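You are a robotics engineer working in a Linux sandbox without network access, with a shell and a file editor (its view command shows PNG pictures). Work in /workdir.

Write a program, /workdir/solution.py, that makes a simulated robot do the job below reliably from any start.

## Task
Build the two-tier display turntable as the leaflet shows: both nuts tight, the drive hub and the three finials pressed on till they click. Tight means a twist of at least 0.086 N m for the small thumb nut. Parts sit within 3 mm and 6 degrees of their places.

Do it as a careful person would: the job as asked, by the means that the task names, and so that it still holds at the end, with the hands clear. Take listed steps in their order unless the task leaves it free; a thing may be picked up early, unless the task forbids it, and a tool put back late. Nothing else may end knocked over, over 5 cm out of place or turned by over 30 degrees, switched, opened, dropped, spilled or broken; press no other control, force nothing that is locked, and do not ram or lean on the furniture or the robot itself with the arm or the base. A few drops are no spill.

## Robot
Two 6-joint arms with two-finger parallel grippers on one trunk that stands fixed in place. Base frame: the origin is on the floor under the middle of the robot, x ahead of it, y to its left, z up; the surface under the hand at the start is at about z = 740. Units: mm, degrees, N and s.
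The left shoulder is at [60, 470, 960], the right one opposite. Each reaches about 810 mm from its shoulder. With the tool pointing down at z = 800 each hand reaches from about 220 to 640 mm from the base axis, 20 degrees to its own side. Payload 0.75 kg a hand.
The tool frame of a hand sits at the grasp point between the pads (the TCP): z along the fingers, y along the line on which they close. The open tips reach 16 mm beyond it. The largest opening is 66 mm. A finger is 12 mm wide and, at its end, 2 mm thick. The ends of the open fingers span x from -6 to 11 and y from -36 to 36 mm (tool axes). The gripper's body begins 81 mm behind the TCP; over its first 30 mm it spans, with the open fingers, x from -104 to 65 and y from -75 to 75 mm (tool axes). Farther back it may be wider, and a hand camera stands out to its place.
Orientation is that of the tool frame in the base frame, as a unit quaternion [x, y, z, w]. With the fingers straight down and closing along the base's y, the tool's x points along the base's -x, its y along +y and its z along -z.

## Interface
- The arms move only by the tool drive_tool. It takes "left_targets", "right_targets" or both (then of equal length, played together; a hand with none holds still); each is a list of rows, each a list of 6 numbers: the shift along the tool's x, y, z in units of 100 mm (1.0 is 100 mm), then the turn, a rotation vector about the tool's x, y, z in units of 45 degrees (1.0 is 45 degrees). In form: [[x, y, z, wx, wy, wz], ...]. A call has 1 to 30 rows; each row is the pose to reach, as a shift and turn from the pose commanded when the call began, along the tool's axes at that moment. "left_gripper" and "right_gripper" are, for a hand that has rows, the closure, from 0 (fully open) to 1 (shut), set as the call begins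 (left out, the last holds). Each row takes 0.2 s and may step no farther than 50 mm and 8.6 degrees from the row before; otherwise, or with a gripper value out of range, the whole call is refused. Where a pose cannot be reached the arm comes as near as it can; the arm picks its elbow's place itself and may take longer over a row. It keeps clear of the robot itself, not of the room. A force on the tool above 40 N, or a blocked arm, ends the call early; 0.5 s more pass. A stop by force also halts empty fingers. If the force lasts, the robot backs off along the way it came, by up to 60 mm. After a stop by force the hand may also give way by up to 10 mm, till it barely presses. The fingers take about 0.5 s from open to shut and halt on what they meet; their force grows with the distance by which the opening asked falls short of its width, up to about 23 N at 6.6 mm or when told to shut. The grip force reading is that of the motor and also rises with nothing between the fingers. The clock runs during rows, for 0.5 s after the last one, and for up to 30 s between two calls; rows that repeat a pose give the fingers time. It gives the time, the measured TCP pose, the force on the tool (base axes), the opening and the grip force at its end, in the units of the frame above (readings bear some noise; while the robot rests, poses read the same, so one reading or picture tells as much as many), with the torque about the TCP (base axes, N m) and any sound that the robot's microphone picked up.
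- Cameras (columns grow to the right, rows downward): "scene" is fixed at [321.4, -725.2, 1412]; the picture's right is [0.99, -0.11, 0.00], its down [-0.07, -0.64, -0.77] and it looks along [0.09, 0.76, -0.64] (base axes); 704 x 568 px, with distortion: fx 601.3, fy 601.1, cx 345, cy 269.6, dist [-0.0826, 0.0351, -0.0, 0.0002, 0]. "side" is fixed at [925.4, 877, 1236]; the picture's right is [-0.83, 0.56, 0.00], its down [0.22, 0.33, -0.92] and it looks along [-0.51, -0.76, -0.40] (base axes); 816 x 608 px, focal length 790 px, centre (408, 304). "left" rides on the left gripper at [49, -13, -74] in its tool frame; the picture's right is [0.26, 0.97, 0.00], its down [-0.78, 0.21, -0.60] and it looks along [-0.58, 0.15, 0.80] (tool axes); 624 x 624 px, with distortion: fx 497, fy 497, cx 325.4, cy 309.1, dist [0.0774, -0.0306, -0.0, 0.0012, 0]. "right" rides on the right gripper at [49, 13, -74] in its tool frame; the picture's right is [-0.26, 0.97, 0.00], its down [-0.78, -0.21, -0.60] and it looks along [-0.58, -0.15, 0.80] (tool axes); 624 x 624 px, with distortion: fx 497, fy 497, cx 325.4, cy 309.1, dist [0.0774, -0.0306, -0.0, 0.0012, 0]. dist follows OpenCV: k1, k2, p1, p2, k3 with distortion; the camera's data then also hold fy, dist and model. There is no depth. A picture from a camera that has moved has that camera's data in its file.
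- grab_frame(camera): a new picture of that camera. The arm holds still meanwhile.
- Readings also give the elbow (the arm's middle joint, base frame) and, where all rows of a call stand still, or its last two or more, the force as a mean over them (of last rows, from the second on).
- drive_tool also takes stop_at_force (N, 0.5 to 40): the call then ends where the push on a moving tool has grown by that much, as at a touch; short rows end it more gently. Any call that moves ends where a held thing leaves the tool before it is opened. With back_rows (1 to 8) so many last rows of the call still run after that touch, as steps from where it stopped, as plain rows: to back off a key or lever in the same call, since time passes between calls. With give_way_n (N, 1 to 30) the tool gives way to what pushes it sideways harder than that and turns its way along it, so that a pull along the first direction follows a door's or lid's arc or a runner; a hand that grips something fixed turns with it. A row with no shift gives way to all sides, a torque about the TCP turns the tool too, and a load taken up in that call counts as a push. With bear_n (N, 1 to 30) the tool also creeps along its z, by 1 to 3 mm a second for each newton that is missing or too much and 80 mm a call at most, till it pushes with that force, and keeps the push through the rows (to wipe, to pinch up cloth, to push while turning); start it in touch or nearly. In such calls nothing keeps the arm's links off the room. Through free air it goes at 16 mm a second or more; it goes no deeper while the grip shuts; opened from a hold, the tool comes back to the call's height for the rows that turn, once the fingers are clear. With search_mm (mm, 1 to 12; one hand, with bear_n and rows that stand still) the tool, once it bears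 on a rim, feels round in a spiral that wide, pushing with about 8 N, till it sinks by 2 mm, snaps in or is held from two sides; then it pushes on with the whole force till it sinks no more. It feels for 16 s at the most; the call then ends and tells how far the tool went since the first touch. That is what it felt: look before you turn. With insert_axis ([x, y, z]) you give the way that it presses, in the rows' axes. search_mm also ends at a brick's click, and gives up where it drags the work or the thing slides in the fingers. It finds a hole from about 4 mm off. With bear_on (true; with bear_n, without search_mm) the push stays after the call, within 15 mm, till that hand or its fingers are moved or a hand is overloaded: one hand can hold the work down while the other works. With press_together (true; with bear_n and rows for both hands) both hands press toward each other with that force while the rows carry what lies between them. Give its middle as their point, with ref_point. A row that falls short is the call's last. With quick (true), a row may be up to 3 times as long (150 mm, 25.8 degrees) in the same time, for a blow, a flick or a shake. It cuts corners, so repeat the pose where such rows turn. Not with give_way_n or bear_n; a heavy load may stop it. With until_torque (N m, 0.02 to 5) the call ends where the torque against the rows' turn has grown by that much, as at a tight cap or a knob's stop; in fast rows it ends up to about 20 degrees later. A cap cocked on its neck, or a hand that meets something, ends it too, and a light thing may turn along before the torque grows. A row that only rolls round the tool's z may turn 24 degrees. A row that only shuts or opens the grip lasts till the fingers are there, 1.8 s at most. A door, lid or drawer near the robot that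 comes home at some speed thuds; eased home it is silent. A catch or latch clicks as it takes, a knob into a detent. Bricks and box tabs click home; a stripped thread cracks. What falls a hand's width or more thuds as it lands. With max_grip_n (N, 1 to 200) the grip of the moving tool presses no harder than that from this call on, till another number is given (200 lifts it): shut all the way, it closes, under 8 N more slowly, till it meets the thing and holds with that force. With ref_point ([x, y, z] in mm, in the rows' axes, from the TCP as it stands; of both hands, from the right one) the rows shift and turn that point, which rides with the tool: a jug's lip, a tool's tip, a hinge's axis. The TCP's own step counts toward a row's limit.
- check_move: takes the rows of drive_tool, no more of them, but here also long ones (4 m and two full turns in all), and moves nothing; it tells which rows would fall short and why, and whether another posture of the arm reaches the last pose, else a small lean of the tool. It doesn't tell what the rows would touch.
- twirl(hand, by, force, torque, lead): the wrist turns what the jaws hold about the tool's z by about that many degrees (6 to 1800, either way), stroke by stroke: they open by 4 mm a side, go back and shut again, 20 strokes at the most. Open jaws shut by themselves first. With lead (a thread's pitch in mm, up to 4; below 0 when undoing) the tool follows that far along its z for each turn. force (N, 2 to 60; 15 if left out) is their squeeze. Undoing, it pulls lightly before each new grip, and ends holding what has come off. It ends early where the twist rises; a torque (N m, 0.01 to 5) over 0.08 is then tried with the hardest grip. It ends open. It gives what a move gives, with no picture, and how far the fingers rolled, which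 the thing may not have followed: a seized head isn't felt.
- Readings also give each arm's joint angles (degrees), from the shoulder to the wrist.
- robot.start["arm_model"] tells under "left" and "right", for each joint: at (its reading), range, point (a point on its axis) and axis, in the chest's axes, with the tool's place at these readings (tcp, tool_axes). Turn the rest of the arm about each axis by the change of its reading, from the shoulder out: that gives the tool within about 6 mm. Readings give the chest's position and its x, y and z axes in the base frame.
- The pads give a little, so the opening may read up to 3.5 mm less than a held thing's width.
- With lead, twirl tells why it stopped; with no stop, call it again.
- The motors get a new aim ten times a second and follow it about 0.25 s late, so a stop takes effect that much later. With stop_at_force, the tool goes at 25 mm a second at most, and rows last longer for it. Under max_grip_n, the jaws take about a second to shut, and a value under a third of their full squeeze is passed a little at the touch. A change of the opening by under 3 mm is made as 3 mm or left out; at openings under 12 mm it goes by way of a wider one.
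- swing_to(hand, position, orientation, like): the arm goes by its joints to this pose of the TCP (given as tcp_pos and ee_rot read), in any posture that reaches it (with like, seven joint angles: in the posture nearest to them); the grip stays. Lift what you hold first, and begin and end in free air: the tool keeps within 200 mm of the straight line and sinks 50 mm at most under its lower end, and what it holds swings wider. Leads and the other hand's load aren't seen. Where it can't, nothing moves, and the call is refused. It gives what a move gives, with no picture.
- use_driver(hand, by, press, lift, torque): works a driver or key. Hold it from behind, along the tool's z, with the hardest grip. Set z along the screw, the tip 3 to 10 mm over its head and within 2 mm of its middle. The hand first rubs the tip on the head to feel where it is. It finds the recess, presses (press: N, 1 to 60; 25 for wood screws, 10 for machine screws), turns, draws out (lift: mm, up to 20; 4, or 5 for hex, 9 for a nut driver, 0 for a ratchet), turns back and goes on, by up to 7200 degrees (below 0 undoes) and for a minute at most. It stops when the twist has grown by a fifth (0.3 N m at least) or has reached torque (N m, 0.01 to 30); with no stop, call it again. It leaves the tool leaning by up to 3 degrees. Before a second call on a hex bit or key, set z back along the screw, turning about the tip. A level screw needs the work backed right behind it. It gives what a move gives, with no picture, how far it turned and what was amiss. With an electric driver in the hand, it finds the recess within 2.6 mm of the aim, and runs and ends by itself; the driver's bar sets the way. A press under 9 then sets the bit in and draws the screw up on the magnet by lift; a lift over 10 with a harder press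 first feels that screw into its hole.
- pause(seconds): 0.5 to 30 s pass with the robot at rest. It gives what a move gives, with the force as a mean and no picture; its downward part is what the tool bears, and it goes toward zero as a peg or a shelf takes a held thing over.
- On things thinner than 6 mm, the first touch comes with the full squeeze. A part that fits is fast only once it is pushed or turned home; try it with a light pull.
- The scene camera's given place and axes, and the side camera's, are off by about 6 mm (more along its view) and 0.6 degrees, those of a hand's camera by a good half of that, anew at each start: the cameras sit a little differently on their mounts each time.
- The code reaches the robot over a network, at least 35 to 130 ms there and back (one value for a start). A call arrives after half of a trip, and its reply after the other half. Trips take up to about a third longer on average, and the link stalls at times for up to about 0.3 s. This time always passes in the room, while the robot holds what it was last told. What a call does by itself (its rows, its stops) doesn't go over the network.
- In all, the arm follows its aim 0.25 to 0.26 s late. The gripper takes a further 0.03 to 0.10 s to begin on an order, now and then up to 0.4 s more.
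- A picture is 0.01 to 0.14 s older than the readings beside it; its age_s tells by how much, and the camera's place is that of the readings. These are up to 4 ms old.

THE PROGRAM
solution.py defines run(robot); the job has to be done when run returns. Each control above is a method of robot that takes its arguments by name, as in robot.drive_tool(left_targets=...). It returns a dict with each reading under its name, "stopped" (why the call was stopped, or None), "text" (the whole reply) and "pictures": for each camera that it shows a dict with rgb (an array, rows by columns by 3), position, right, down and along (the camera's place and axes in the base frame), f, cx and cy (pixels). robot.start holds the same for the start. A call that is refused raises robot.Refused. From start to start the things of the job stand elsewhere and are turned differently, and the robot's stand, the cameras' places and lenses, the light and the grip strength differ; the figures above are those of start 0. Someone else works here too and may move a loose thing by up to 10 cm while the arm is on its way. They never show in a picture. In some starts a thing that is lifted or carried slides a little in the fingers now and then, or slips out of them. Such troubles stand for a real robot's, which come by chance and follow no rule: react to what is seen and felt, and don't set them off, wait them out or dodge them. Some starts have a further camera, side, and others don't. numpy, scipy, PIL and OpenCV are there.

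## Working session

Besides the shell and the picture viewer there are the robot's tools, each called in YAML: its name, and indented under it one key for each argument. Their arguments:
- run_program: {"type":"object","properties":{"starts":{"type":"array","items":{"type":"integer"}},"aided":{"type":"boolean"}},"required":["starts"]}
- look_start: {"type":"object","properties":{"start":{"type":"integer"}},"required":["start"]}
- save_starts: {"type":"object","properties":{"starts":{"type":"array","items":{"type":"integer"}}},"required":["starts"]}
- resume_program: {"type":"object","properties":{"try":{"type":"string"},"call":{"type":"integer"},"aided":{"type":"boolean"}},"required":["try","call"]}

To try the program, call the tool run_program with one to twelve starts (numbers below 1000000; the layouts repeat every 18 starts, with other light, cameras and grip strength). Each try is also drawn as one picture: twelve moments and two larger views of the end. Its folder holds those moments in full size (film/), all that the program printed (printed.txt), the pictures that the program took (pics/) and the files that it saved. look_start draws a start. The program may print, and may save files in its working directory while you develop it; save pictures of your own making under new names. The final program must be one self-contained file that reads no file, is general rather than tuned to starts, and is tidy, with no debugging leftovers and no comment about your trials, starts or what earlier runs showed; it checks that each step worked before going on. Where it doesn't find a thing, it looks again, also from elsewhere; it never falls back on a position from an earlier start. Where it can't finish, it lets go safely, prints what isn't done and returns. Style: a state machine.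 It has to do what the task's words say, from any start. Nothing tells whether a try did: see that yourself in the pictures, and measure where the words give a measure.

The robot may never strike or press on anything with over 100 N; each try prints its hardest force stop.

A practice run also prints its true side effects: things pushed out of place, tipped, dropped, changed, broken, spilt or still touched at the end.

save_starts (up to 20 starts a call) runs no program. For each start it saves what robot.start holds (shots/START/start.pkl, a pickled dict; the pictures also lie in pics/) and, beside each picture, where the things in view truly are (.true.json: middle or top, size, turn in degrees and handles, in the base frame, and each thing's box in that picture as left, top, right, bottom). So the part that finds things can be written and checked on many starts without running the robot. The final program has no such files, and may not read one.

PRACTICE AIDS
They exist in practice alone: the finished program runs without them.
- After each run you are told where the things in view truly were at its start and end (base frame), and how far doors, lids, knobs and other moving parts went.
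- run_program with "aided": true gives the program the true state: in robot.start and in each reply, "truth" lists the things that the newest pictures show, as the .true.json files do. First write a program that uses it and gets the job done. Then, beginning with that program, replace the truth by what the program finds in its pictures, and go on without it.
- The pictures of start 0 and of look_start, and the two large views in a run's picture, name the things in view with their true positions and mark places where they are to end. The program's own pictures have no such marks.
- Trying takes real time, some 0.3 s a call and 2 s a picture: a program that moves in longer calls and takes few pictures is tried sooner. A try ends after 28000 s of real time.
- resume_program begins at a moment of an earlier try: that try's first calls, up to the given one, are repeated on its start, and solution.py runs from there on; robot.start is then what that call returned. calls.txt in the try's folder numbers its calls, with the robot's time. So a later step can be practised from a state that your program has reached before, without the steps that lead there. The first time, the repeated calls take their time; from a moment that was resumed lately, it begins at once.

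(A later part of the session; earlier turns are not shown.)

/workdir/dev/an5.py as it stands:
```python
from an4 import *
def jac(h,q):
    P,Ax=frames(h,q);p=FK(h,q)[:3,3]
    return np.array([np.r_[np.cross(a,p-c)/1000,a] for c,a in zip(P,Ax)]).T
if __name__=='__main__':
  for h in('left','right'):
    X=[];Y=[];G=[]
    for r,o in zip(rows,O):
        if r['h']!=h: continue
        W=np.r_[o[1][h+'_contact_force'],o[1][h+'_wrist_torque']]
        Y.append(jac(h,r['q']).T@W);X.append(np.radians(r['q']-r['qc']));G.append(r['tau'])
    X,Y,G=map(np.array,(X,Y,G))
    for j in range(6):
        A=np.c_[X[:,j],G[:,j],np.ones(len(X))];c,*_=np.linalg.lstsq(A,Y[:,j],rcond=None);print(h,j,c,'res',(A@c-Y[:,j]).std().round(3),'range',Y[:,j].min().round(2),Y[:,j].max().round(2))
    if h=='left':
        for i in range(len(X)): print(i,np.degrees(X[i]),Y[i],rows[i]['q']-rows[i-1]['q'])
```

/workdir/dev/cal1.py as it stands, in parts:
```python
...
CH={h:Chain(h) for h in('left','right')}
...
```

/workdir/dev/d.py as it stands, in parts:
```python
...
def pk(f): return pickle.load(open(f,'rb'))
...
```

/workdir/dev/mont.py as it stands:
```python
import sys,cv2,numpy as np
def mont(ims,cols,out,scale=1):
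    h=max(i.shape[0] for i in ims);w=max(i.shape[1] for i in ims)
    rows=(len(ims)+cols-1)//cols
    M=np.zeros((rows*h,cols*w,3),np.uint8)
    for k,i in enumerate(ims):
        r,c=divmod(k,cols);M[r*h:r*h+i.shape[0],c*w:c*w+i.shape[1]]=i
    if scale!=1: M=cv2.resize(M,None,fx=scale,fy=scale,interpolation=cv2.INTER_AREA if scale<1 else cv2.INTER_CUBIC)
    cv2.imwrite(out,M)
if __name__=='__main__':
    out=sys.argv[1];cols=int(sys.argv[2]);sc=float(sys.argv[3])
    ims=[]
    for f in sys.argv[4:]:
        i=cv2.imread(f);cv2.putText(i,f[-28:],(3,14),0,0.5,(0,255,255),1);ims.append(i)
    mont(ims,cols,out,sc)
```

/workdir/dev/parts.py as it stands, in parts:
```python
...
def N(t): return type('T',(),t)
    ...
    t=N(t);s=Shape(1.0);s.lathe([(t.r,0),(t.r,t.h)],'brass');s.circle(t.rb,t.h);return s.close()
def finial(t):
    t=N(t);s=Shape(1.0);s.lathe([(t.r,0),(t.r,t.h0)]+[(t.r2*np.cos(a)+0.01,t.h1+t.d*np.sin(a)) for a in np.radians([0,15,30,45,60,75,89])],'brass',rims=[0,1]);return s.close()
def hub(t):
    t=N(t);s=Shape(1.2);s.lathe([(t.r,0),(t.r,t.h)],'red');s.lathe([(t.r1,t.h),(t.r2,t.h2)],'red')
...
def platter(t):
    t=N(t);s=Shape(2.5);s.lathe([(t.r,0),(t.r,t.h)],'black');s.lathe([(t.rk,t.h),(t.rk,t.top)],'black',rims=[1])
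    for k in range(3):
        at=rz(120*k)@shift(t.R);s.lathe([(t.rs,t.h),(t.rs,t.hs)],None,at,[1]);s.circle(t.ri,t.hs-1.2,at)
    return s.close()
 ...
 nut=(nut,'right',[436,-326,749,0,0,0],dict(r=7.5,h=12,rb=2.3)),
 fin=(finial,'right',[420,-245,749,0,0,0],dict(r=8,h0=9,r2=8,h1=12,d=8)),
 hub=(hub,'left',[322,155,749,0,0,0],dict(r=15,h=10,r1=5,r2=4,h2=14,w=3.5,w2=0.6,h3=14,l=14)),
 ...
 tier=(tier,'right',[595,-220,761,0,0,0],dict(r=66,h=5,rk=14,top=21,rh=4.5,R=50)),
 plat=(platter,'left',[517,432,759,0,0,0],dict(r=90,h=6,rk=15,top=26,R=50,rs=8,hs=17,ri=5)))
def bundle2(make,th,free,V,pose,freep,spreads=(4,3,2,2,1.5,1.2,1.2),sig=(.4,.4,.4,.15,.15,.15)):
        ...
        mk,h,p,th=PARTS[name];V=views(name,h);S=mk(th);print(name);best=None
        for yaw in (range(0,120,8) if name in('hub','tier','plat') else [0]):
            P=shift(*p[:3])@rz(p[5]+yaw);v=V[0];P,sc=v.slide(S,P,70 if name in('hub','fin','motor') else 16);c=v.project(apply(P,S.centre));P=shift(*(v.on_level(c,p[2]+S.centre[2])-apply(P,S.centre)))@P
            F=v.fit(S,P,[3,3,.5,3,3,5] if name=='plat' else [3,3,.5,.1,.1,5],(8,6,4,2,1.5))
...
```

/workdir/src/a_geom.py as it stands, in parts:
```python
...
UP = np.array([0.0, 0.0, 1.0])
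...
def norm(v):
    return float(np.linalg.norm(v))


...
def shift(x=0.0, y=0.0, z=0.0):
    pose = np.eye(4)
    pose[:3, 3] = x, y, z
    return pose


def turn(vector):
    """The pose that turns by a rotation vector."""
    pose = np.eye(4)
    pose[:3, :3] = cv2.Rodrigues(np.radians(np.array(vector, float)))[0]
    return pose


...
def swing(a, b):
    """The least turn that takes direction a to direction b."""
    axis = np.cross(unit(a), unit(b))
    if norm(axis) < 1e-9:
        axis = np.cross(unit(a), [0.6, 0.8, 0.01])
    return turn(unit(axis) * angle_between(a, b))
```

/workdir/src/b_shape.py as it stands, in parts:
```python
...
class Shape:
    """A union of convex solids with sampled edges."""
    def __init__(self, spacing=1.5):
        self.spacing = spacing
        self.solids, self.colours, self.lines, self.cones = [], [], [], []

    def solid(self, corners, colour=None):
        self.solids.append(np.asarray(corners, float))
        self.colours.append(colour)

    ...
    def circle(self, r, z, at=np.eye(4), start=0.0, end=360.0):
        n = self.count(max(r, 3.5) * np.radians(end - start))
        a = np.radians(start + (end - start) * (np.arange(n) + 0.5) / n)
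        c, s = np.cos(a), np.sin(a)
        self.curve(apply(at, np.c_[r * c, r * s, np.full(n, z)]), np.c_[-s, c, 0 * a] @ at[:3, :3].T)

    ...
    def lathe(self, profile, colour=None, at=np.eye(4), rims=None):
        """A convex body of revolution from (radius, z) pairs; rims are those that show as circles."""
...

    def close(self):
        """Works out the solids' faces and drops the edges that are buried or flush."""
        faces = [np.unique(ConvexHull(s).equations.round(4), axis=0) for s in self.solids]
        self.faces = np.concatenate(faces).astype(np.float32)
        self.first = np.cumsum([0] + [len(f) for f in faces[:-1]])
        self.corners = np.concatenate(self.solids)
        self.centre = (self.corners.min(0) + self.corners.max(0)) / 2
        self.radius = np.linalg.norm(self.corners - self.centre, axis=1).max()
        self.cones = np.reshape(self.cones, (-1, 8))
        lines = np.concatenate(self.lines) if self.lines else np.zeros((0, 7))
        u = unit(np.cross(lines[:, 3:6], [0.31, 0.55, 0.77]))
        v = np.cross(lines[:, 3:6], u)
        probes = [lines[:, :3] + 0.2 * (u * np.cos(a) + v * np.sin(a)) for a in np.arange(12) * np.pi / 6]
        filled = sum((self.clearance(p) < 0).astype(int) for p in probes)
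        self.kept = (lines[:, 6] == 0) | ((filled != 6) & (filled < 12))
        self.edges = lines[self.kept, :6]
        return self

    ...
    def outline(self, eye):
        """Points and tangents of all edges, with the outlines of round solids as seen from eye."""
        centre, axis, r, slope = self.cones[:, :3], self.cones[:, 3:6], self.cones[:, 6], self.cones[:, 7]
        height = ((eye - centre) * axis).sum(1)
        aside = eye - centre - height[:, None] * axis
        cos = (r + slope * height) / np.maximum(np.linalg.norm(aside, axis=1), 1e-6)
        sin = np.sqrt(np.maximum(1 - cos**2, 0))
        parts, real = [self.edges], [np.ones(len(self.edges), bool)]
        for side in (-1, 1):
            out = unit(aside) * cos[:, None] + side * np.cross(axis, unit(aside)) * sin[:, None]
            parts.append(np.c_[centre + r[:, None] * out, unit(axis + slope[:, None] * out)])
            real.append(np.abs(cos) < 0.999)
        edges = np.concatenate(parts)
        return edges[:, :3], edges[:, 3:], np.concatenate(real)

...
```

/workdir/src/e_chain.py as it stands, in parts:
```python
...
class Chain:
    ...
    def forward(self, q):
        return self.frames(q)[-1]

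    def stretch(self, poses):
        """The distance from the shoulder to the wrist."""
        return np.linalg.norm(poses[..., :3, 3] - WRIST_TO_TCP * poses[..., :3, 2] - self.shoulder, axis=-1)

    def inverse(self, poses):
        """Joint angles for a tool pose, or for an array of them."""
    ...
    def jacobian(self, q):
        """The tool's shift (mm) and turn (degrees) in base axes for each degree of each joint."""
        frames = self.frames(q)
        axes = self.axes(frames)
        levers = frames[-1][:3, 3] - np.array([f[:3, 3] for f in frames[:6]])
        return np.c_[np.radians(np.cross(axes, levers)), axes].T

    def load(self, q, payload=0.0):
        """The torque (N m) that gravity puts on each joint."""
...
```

View /workdir/dev/v/a.png

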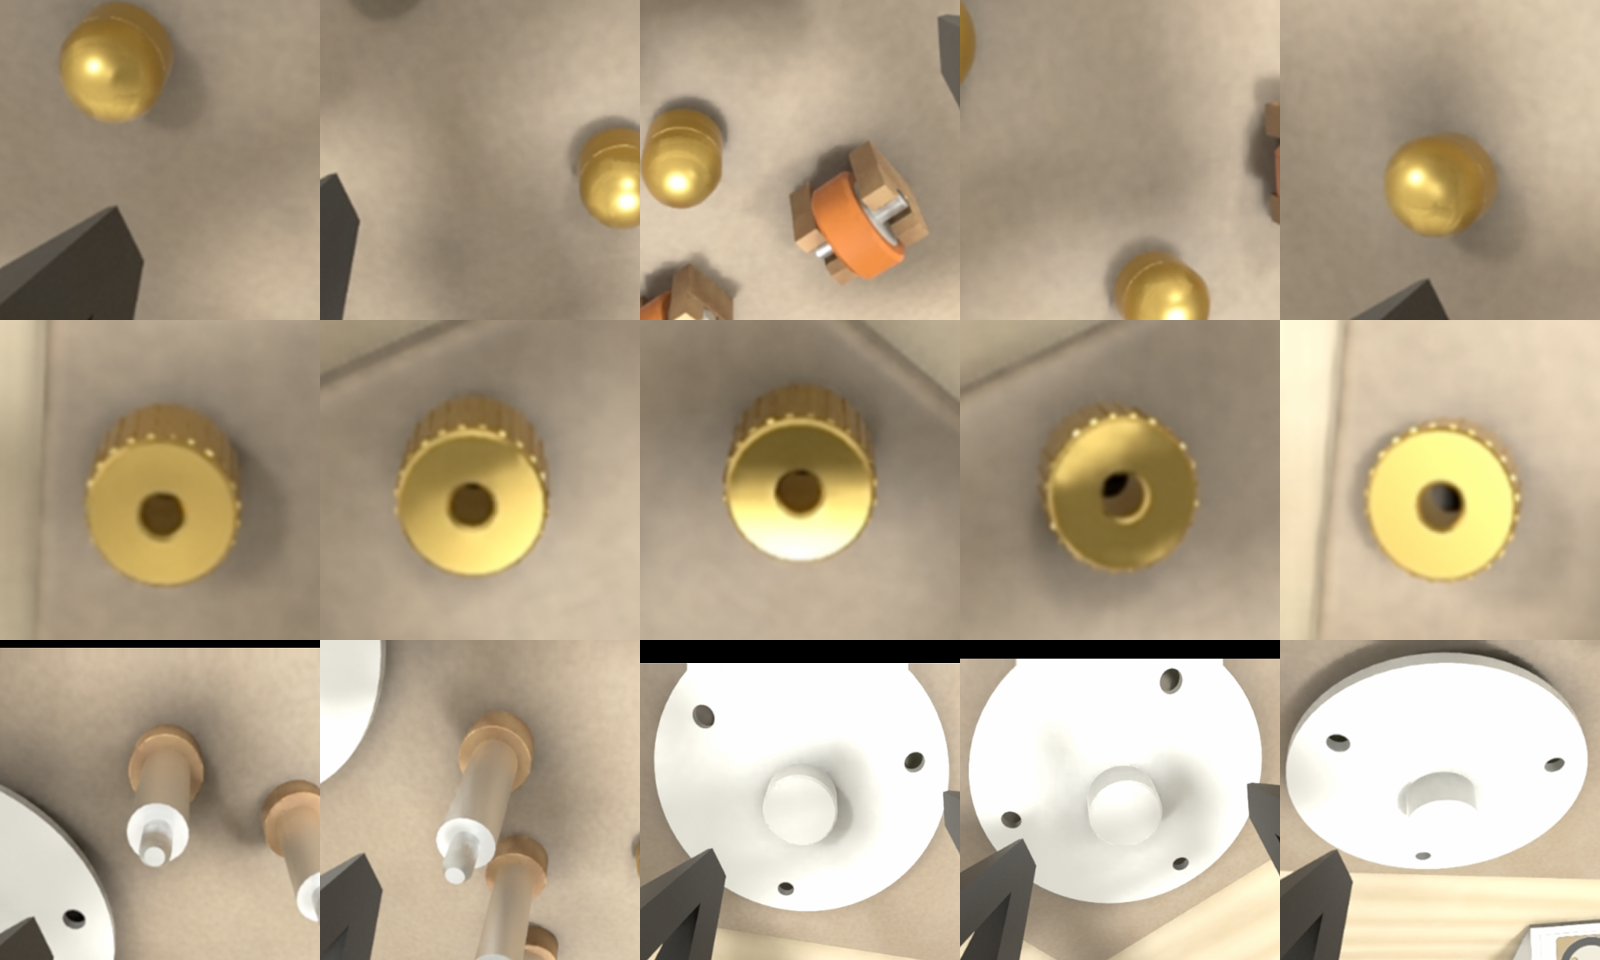

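```bash
cd /workdir; export OMP_NUM_THREADS=1 OPENBLAS_NUM_THREADS=1; python - <<'E'
import re
s=open('src/b_shape.py').read()
s=s.replace("self.solids, self.colours, self.lines, self.cones = [], [], [], []","self.solids, self.colours, self.lines, self.cones, self.balls = [], [], [], [], []")
s=s.replace('''    def close(self):
''','''    def ball(self, r, z, colour=None):
        a, b = np.meshgrid(np.radians(np.arange(0, 360, 30)), np.radians([-60, -30, 0, 30, 60]))
        points = np.c_[(np.cos(a) * np.cos(b)).ravel(), (np.sin(a) * np.cos(b)).ravel(), np.sin(b).ravel()]
        self.solid(r * np.r_[points, [UP, -UP]] + z * UP, colour)
        self.balls.append((r, z * UP))

    def close(self):
''')
s=s.replace('''        edges = np.concatenate(parts)
        return''','''        for r, centre in self.balls:
            a = np.arange(40) * np.pi / 20
            lean = r / norm(eye - centre)
            axes = swing(UP, eye - centre)[:3, :3].T
            out = np.c_[np.sqrt(1 - lean**2) * np.c_[np.cos(a), np.sin(a)], lean + 0 * a] @ axes
            parts.append(np.c_[centre + r * out, np.c_[-np.sin(a), np.cos(a), 0 * a] @ axes])
            real.append(np.ones(len(a), bool))
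        edges = np.concatenate(parts)
        return''')
open('src/b_shape.py','w').write(s)
s=open('dev/parts.py').read()
a=s.index('def finial');b=s.index('def hub')
s=s[:a]+"""def finial(t):
    t=N(t);s=Shape(1.0);s.lathe([(t.r,0),(t.r,t.h0)],'brass');s.ball(t.r2,t.h1,'brass');return s.close()
"""+s[b:]
s=s.replace("[420,-245,749,0,0,0],dict(r=8,h0=9,r2=8,h1=12,d=8)","[439,-274,749,0,0,0],dict(r=8,h0=9,r2=8,h1=12)").replace("70 if name in('hub','fin','motor')","70 if name in('hub','motor')")
s=s.replace("[517,432,759,0,0,0],dict(r=90,h=6,rk=15,top=26,R=50,rs=8,hs=17,ri=5)","[517,432,759,0,0,38],dict(r=90,h=5.4,rk=15,top=25,R=52,rs=8,hs=18,ri=5)").replace("if name in('hub','tier','plat') else [0]","if name in('hub','tier') else [0]")
open('dev/parts.py','w').write(s)
E
python dev/parts.py fin plat
```

```text
fin
score [0.69 0.67 0.79 0.82 0.63] pose [ 439.39 -274.13  750.08   -0.01   -0.     -0.66] dev [0.24 0.41 0.14 0.01 0.01 0.  ]
r=8.96(0.05) h0=10.06(0.27) r2=8.95(0.06) h1=9.49(0.26)
plat
score [0.47 0.56 0.44 0.31 0.37 0.39] pose [518.96 432.21 756.95  -4.82   2.    41.25] dev [0.05 0.09 0.09 0.04 0.07 0.  ]
r=90.05(0.19) h=4.73(1.06) rk=15.06(0.04) top=24.36(1.06) R=52.75(0.30) rs=8.12(0.21) hs=19.31(1.07) ri=5.00(1.83)
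```

View /workdir/dev/v/a.png

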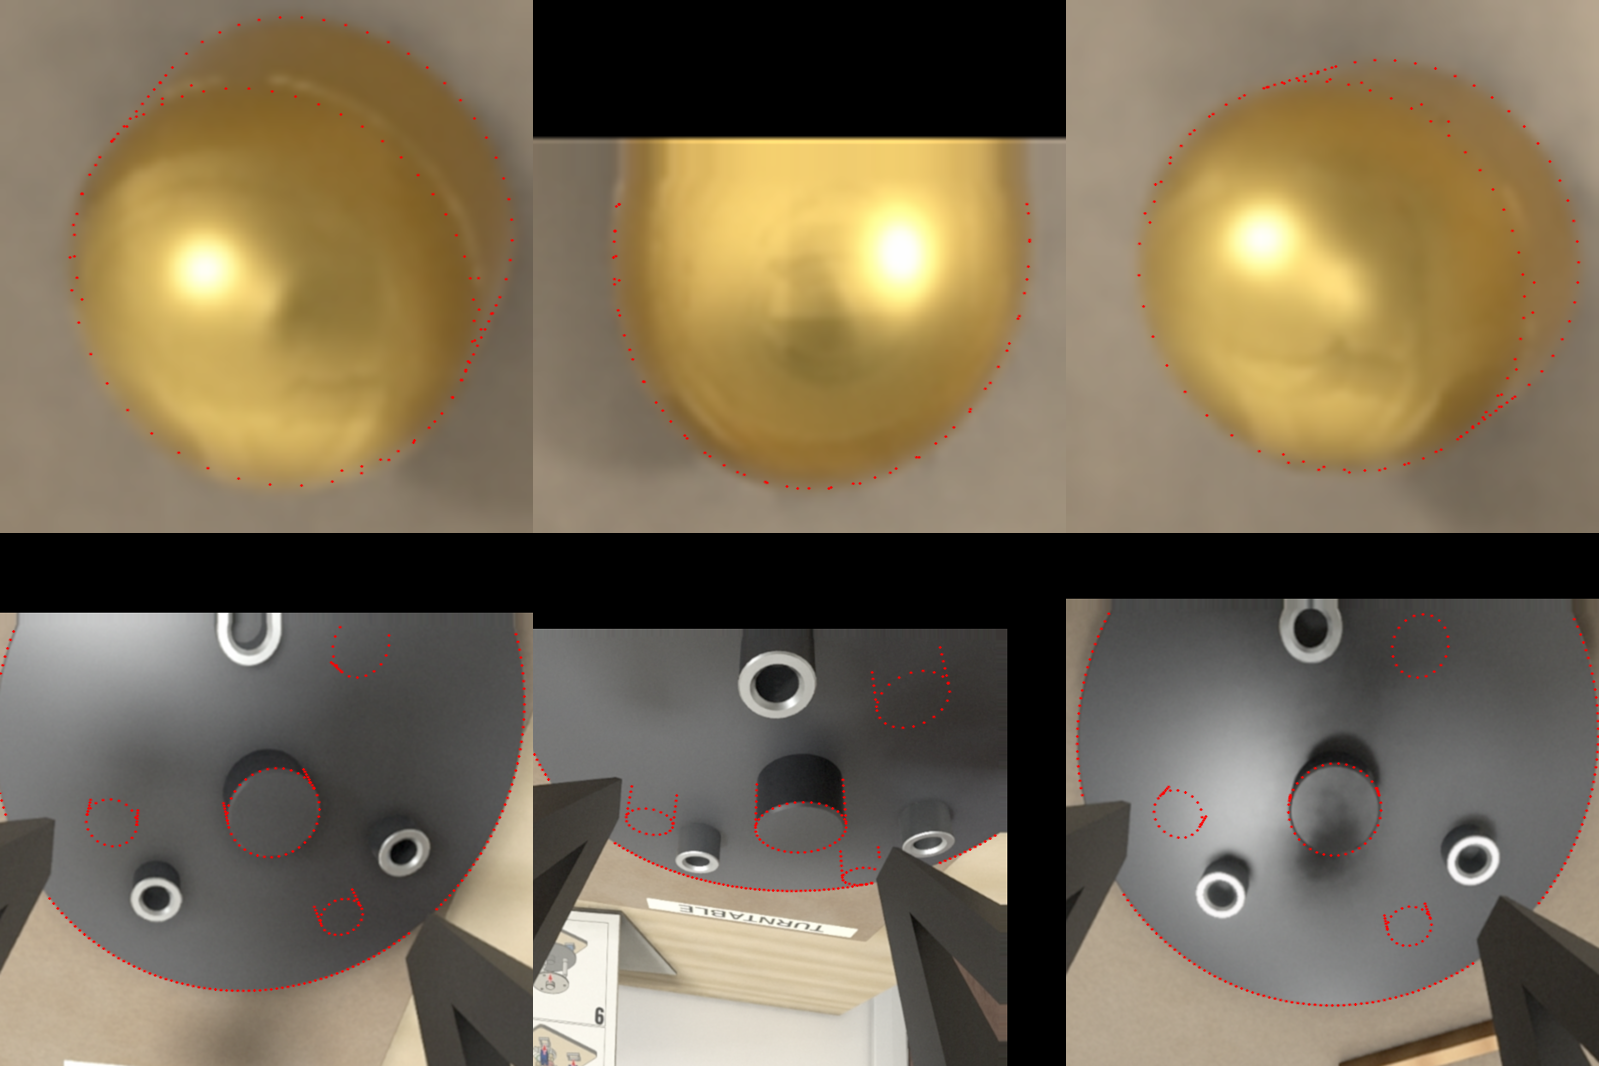

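```bash
cd /workdir; export OMP_NUM_THREADS=1 OPENBLAS_NUM_THREADS=1; python - <<'E'
s=open('dev/parts.py').read()
s=s.replace("[517,432,759,0,0,38]","[519,432,757,0,0,77]").replace("s.lathe([(t.r,0),(t.r,t.h)],'black');s.lathe([(t.rk,t.h),(t.rk,t.top)],'black',rims=[1])","s.lathe([(t.r,0),(t.r,t.h)],'grey');s.lathe([(t.rk,t.h),(t.rk,t.top)],'grey')").replace("s.lathe([(t.rs,t.h),(t.rs,t.hs)],None,at,[1]);s.circle(t.ri,t.hs-1.2,at)","s.lathe([(t.rs,t.h),(t.rs,t.hs)],'grey',at,[1]);s.circle(t.ri,t.hs,at)")
s=s.replace("P=shift(*p[:3])@rz(p[5]+yaw);","P=shift(*p[:3])@(turn([-5,0,0]) if name=='plat' else np.eye(4))@rz(p[5]+yaw);")
open('dev/parts.py','w').write(s)
E
python dev/parts.py plat; python - <<'E'
import sys;sys.path.insert(0,'/workdir/dev')
import cv2,glob
from mont import mont
a=cv2.imread('/workdir/dev/v/a.png')
print(a.shape)
for f in sorted(glob.glob('/workdir/runs/004_start0/pics/*left.png')): print(f)
E
ls dev/v
```

```text
plat
score [0.82 0.79 0.77 0.73 0.75 0.79] pose [519.01 432.2  756.71  -4.19   3.69  77.07] dev [0.04 0.15 0.11 0.04 0.09 0.04]
r=89.93(0.18) h=5.25(1.06) rk=15.02(0.04) top=24.41(1.06) R=52.22(0.10) rs=8.94(0.03) hs=18.74(1.06) ri=4.97(0.04)
(533, 1599, 3)
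/workdir/runs/004_start0/pics/000_left.png
/workdir/runs/004_start0/pics/002_left.png
/workdir/runs/004_start0/pics/004_left.png
/workdir/runs/004_start0/pics/007_left.png
/workdir/runs/004_start0/pics/009_left.png
/workdir/runs/004_start0/pics/011_left.png
/workdir/runs/004_start0/pics/015_left.png
/workdir/runs/004_start0/pics/017_left.png
/workdir/runs/004_start0/pics/019_left.png
/workdir/runs/004_start0/pics/021_left.png
a.png
b.png
c.png
leaf.png
```

View /workdir/dev/v/a.png

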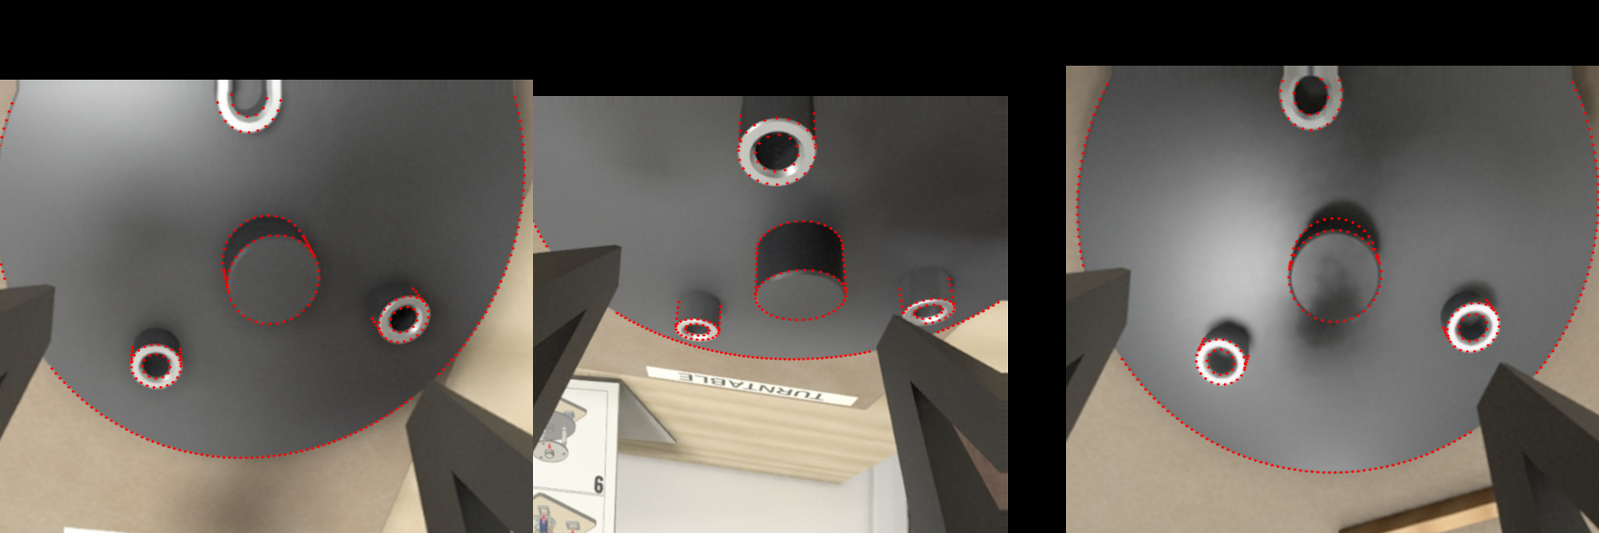

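View /workdir/dev/v/leaf.png

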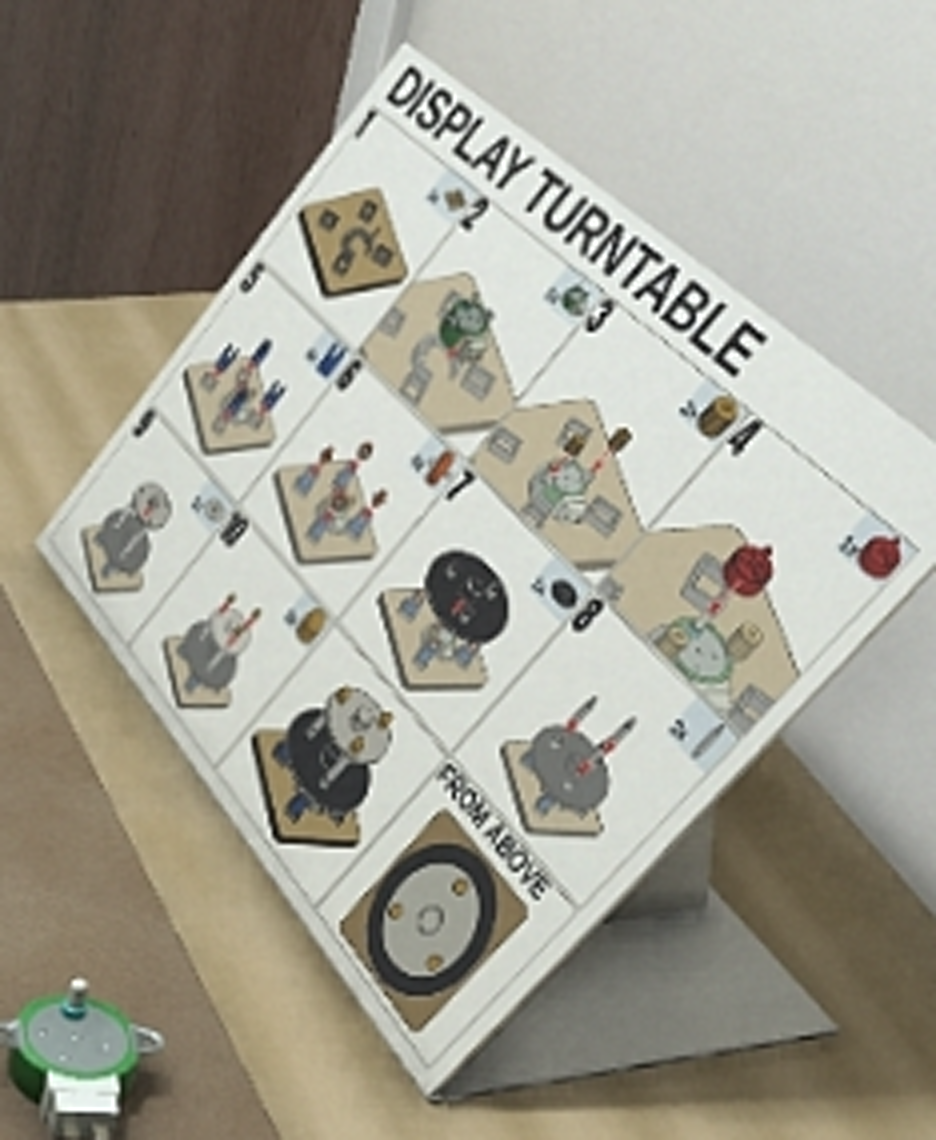

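```bash
cd /workdir; export OMP_NUM_THREADS=1 OPENBLAS_NUM_THREADS=1; cat dev/an6.py; python - <<'E'
import sys;sys.path.insert(0,'dev')
from cal1 import *
for run in ('008','009','010'):
    log=pk(f'runs/{run}_start1/log.pkl');print(run,len(log),log[0][0],[type(x) for x in log[0]])
print(log[5][-1]['text']);print(log[5][-1].keys())
s=pk('shots/1/start.pkl');print(s.keys());print(s['arm_model']['left']);print({k:v for k,v in s['pictures']['left'].items() if k!='rgb'})
rows=[]
for run in ('008','009','010'):
  for l in pk(f'runs/{run}_start1/log.pkl'):
    o=l[-1];C=CH['left']
    if len(l)==3: qc=l[1]
    else: 
        T=np.eye(4);T[:3,:3]=l[2];T[:3,3]=l[1];qc=C.inverse(T)
    q=np.delete(o['left_joint angles'],2);J=C.jacobian(q)
    tau=np.degrees(J[:3].T@np.array(o['left_contact_force']))/1000+J[3:].T@np.array(o['left_wrist_torque'])
    rows.append(np.r_[q-qc,tau,C.load(q),C.stretch(C.forward(q))])
R=np.array(rows);R=R[np.abs(R[:,:6]).max(1)<4]
for j in range(6):
    A=np.c_[np.radians(R[:,j]),R[:,12+j],np.ones(len(R))];x=np.linalg.lstsq(A,R[:,6+j],rcond=None)[0]
    A2=np.c_[R[:,6+j],R[:,12+j],np.ones(len(R))];y=np.linalg.lstsq(A2,R[:,j],rcond=None)[0]
    print(j,x,'inv',57.3/y[0],y[1:],'res deg',np.std(A2@y-R[:,j]),'tau sd',R[:,6+j].std(),np.percentile(R[:,6+j],[5,95]))
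print(np.percentile(R[:,18],[0,10,50,90,100]))
E
```

```text
from an5 import *
log=pk('runs/008_start1/log.pkl')
def est(o,h='left'):
    q=kin.joints(o,h);T=np.eye(4);T[:3,:3]=Rotation.from_quat(o[h+'_ee_rot']).as_matrix();T[:3,3]=o[h+'_tcp_pos']
    F=FK(h,q);e=np.r_[T[:3,3]-F[:3,3],to_twist(T@inv(F))[3:]];J=jac(h,q);J[:3]*=1000*np.pi/180
    w=np.r_[[1/0.15]*3,[1/0.08]*3,[1/0.05]*6]
    return q+np.linalg.lstsq(np.r_[J,np.eye(6)]*w[:,None],np.r_[e,np.zeros(6)]*w,rcond=None)[0]
if __name__=='__main__':
    prev=None
    for i,(tag,qc,o) in enumerate(log[:58]):
        q=est(o);print(f'{tag:5s} {o["t"]:5.1f} dcmd',qc-(log[i-1][1] if i else qc),'dq',q-(prev if i else q),'q-cmd',q-qc);prev=q
008 158 swing [<class 'str'>, <class 'numpy.ndarray'>, <class 'dict'>]
009 73 swing [<class 'str'>, <class 'numpy.ndarray'>, <class 'dict'>]
010 85 swing [<class 'str'>, <class 'numpy.ndarray'>, <class 'dict'>]
t: 8.9
left_tcp_pos: [468.2, 126.6, 856.6]
left_ee_rot: [0.354, 0.935, 0.014, -0.019]
left_contact_force: [12.9, -11.3, -2.9]
left_wrist_torque: [-0.22, -0.12, 0.03]
left_grip_width: 65.9
left_grip_force: 0.0
left_joint angles: [40.4, 44.4, 0.0, 60.5, -0.7, 77.7, -1.0]
left_elbow: [251.9, 307.0, 1132.8]
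right_tcp_pos: [445.4, -263.7, 989.2]
right_ee_rot: [-0.002, 1.0, -0.004, -0.005]
right_contact_force: [-3.0, -2.9, -3.0]
right_wrist_torque: [0.19, -0.24, 0.01]
right_grip_width: 65.9
right_grip_force: 0.1
right_joint angles: [28.2, 16.6, 0.0, 81.3, -0.1, 82.9, 28.0]
right_elbow: [186.0, -402.0, 1230.1]
left joints allow a turn about the tool's z of: [170.0, -170.0]
chest position: [0.1, -0.0, 959.8]
chest axes: [[1.0, 0.0, 0.0], [0.0, 1.0, 0.0], [0.0, 0.0, 1.0]]
dict_keys(['stopped', 'text', 't', 'left_tcp_pos', 'left_ee_rot', 'left_contact_force', 'left_wrist_torque', 'left_grip_width', 'left_grip_force', 'left_joint angles', 'left_elbow', 'right_tcp_pos', 'right_ee_rot', 'right_contact_force', 'right_wrist_torque', 'right_grip_width', 'right_grip_force', 'right_joint angles', 'right_elbow', "left joints allow a turn about the tool's z of", 'chest position', 'chest axes'])
dict_keys(['stopped', 'text', 't', 'left_tcp_pos', 'left_ee_rot', 'left_contact_force', 'left_wrist_torque', 'left_grip_width', 'left_grip_force', 'left_joint angles', 'left_elbow', 'right_tcp_pos', 'right_ee_rot', 'right_contact_force', 'right_wrist_torque', 'right_grip_width', 'right_grip_force', 'right_joint angles', 'right_elbow', 'chest position', 'chest axes', 'pictures', 'arm_model'])
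{'at': [52.01, 18.12, 0.0, 80.0, 0.01, 82.7, 51.93], 'range': [[-175.0, 175.0], [-104.0, 70.0], [0.0, 0.0], [2.0, 178.0], [-175.0, 175.0], [-105.0, 126.0], [-175.0, 175.0]], 'point': [[60.0, 470.0, -48.0], [60.0, 470.0, 0.0], [60.0, 470.0, 0.0], [152.2, 351.9, 266.6], [274.1, 195.8, 238.4], [335.0, 117.8, 224.2], [334.1, 119.0, 119.5]], 'axis': [[0.0, 0.0, -1.0], [0.7882, 0.6155, 0.0], [0.0, 0.0, 0.0], [0.7882, 0.6155, 0.0], [-0.6093, 0.7803, 0.1413], [0.7882, 0.6155, -0.0002], [0.009, -0.0111, 0.9999]], 'slides': [False, False, False, False, False, False, False], 'tcp': [333.3, 120.0, 24.5], 'tool_axes': [[-1.0, 0.0007, 0.0082], [0.0008, 0.9999, 0.0111], [-0.0082, 0.0111, -0.9999]]}
{'position': array([ 284.9,  106.5, 1057.9]), 'right': array([-0.25,  0.97,  0.01]), 'down': array([0.78, 0.2 , 0.59]), 'along': array([ 0.57,  0.16, -0.81]), 'f': 497.0, 'cx': 325.4, 'cy': 309.1, 'fy': 497.0, 'dist': array([ 0.08, -0.03, -0.  ,  0.  ,  0.  ]), 'model': 'radial', 'age_s': 0.102}
0 [43.66  0.    0.04] inv 191.39918614902064 [ 0.   -0.06] res deg 0.1618195615013576 tau sd 0.2938417758765459 [-0.45  0.49]
1 [ 7.03 -0.    0.2 ] inv 568.2799173996779 [0.07 0.63] res deg 1.0480743461526347 tau sd 1.1634664169806392 [-1.29  2.11]
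2 [167.6    0.52  -2.29] inv 651.6377726491899 [ 0.11 -0.05] res deg 0.41561451358282675 tau sd 2.8089494797000976 [-4.41  4.33]
3 [24.75  1.01 -0.02] inv 92.44072963301566 [ 3.97 -0.  ] res deg 0.1465211838776489 tau sd 0.14610451150585163 [-0.23  0.24]
4 [90.61 24.56  0.67] inv 1809.0401916285282 [-4.39 -0.07] res deg 0.2992017393537406 tau sd 2.1947865013761594 [-3.79  3.3 ]
5 [5.01 0.   0.  ] inv 21.702877177744693 [ 0.   -0.05] res deg 0.1961894398393811 tau sd 0.040735151327497617 [-0.07  0.06]
[310.81 318.71 552.93 555.5  558.62]
```

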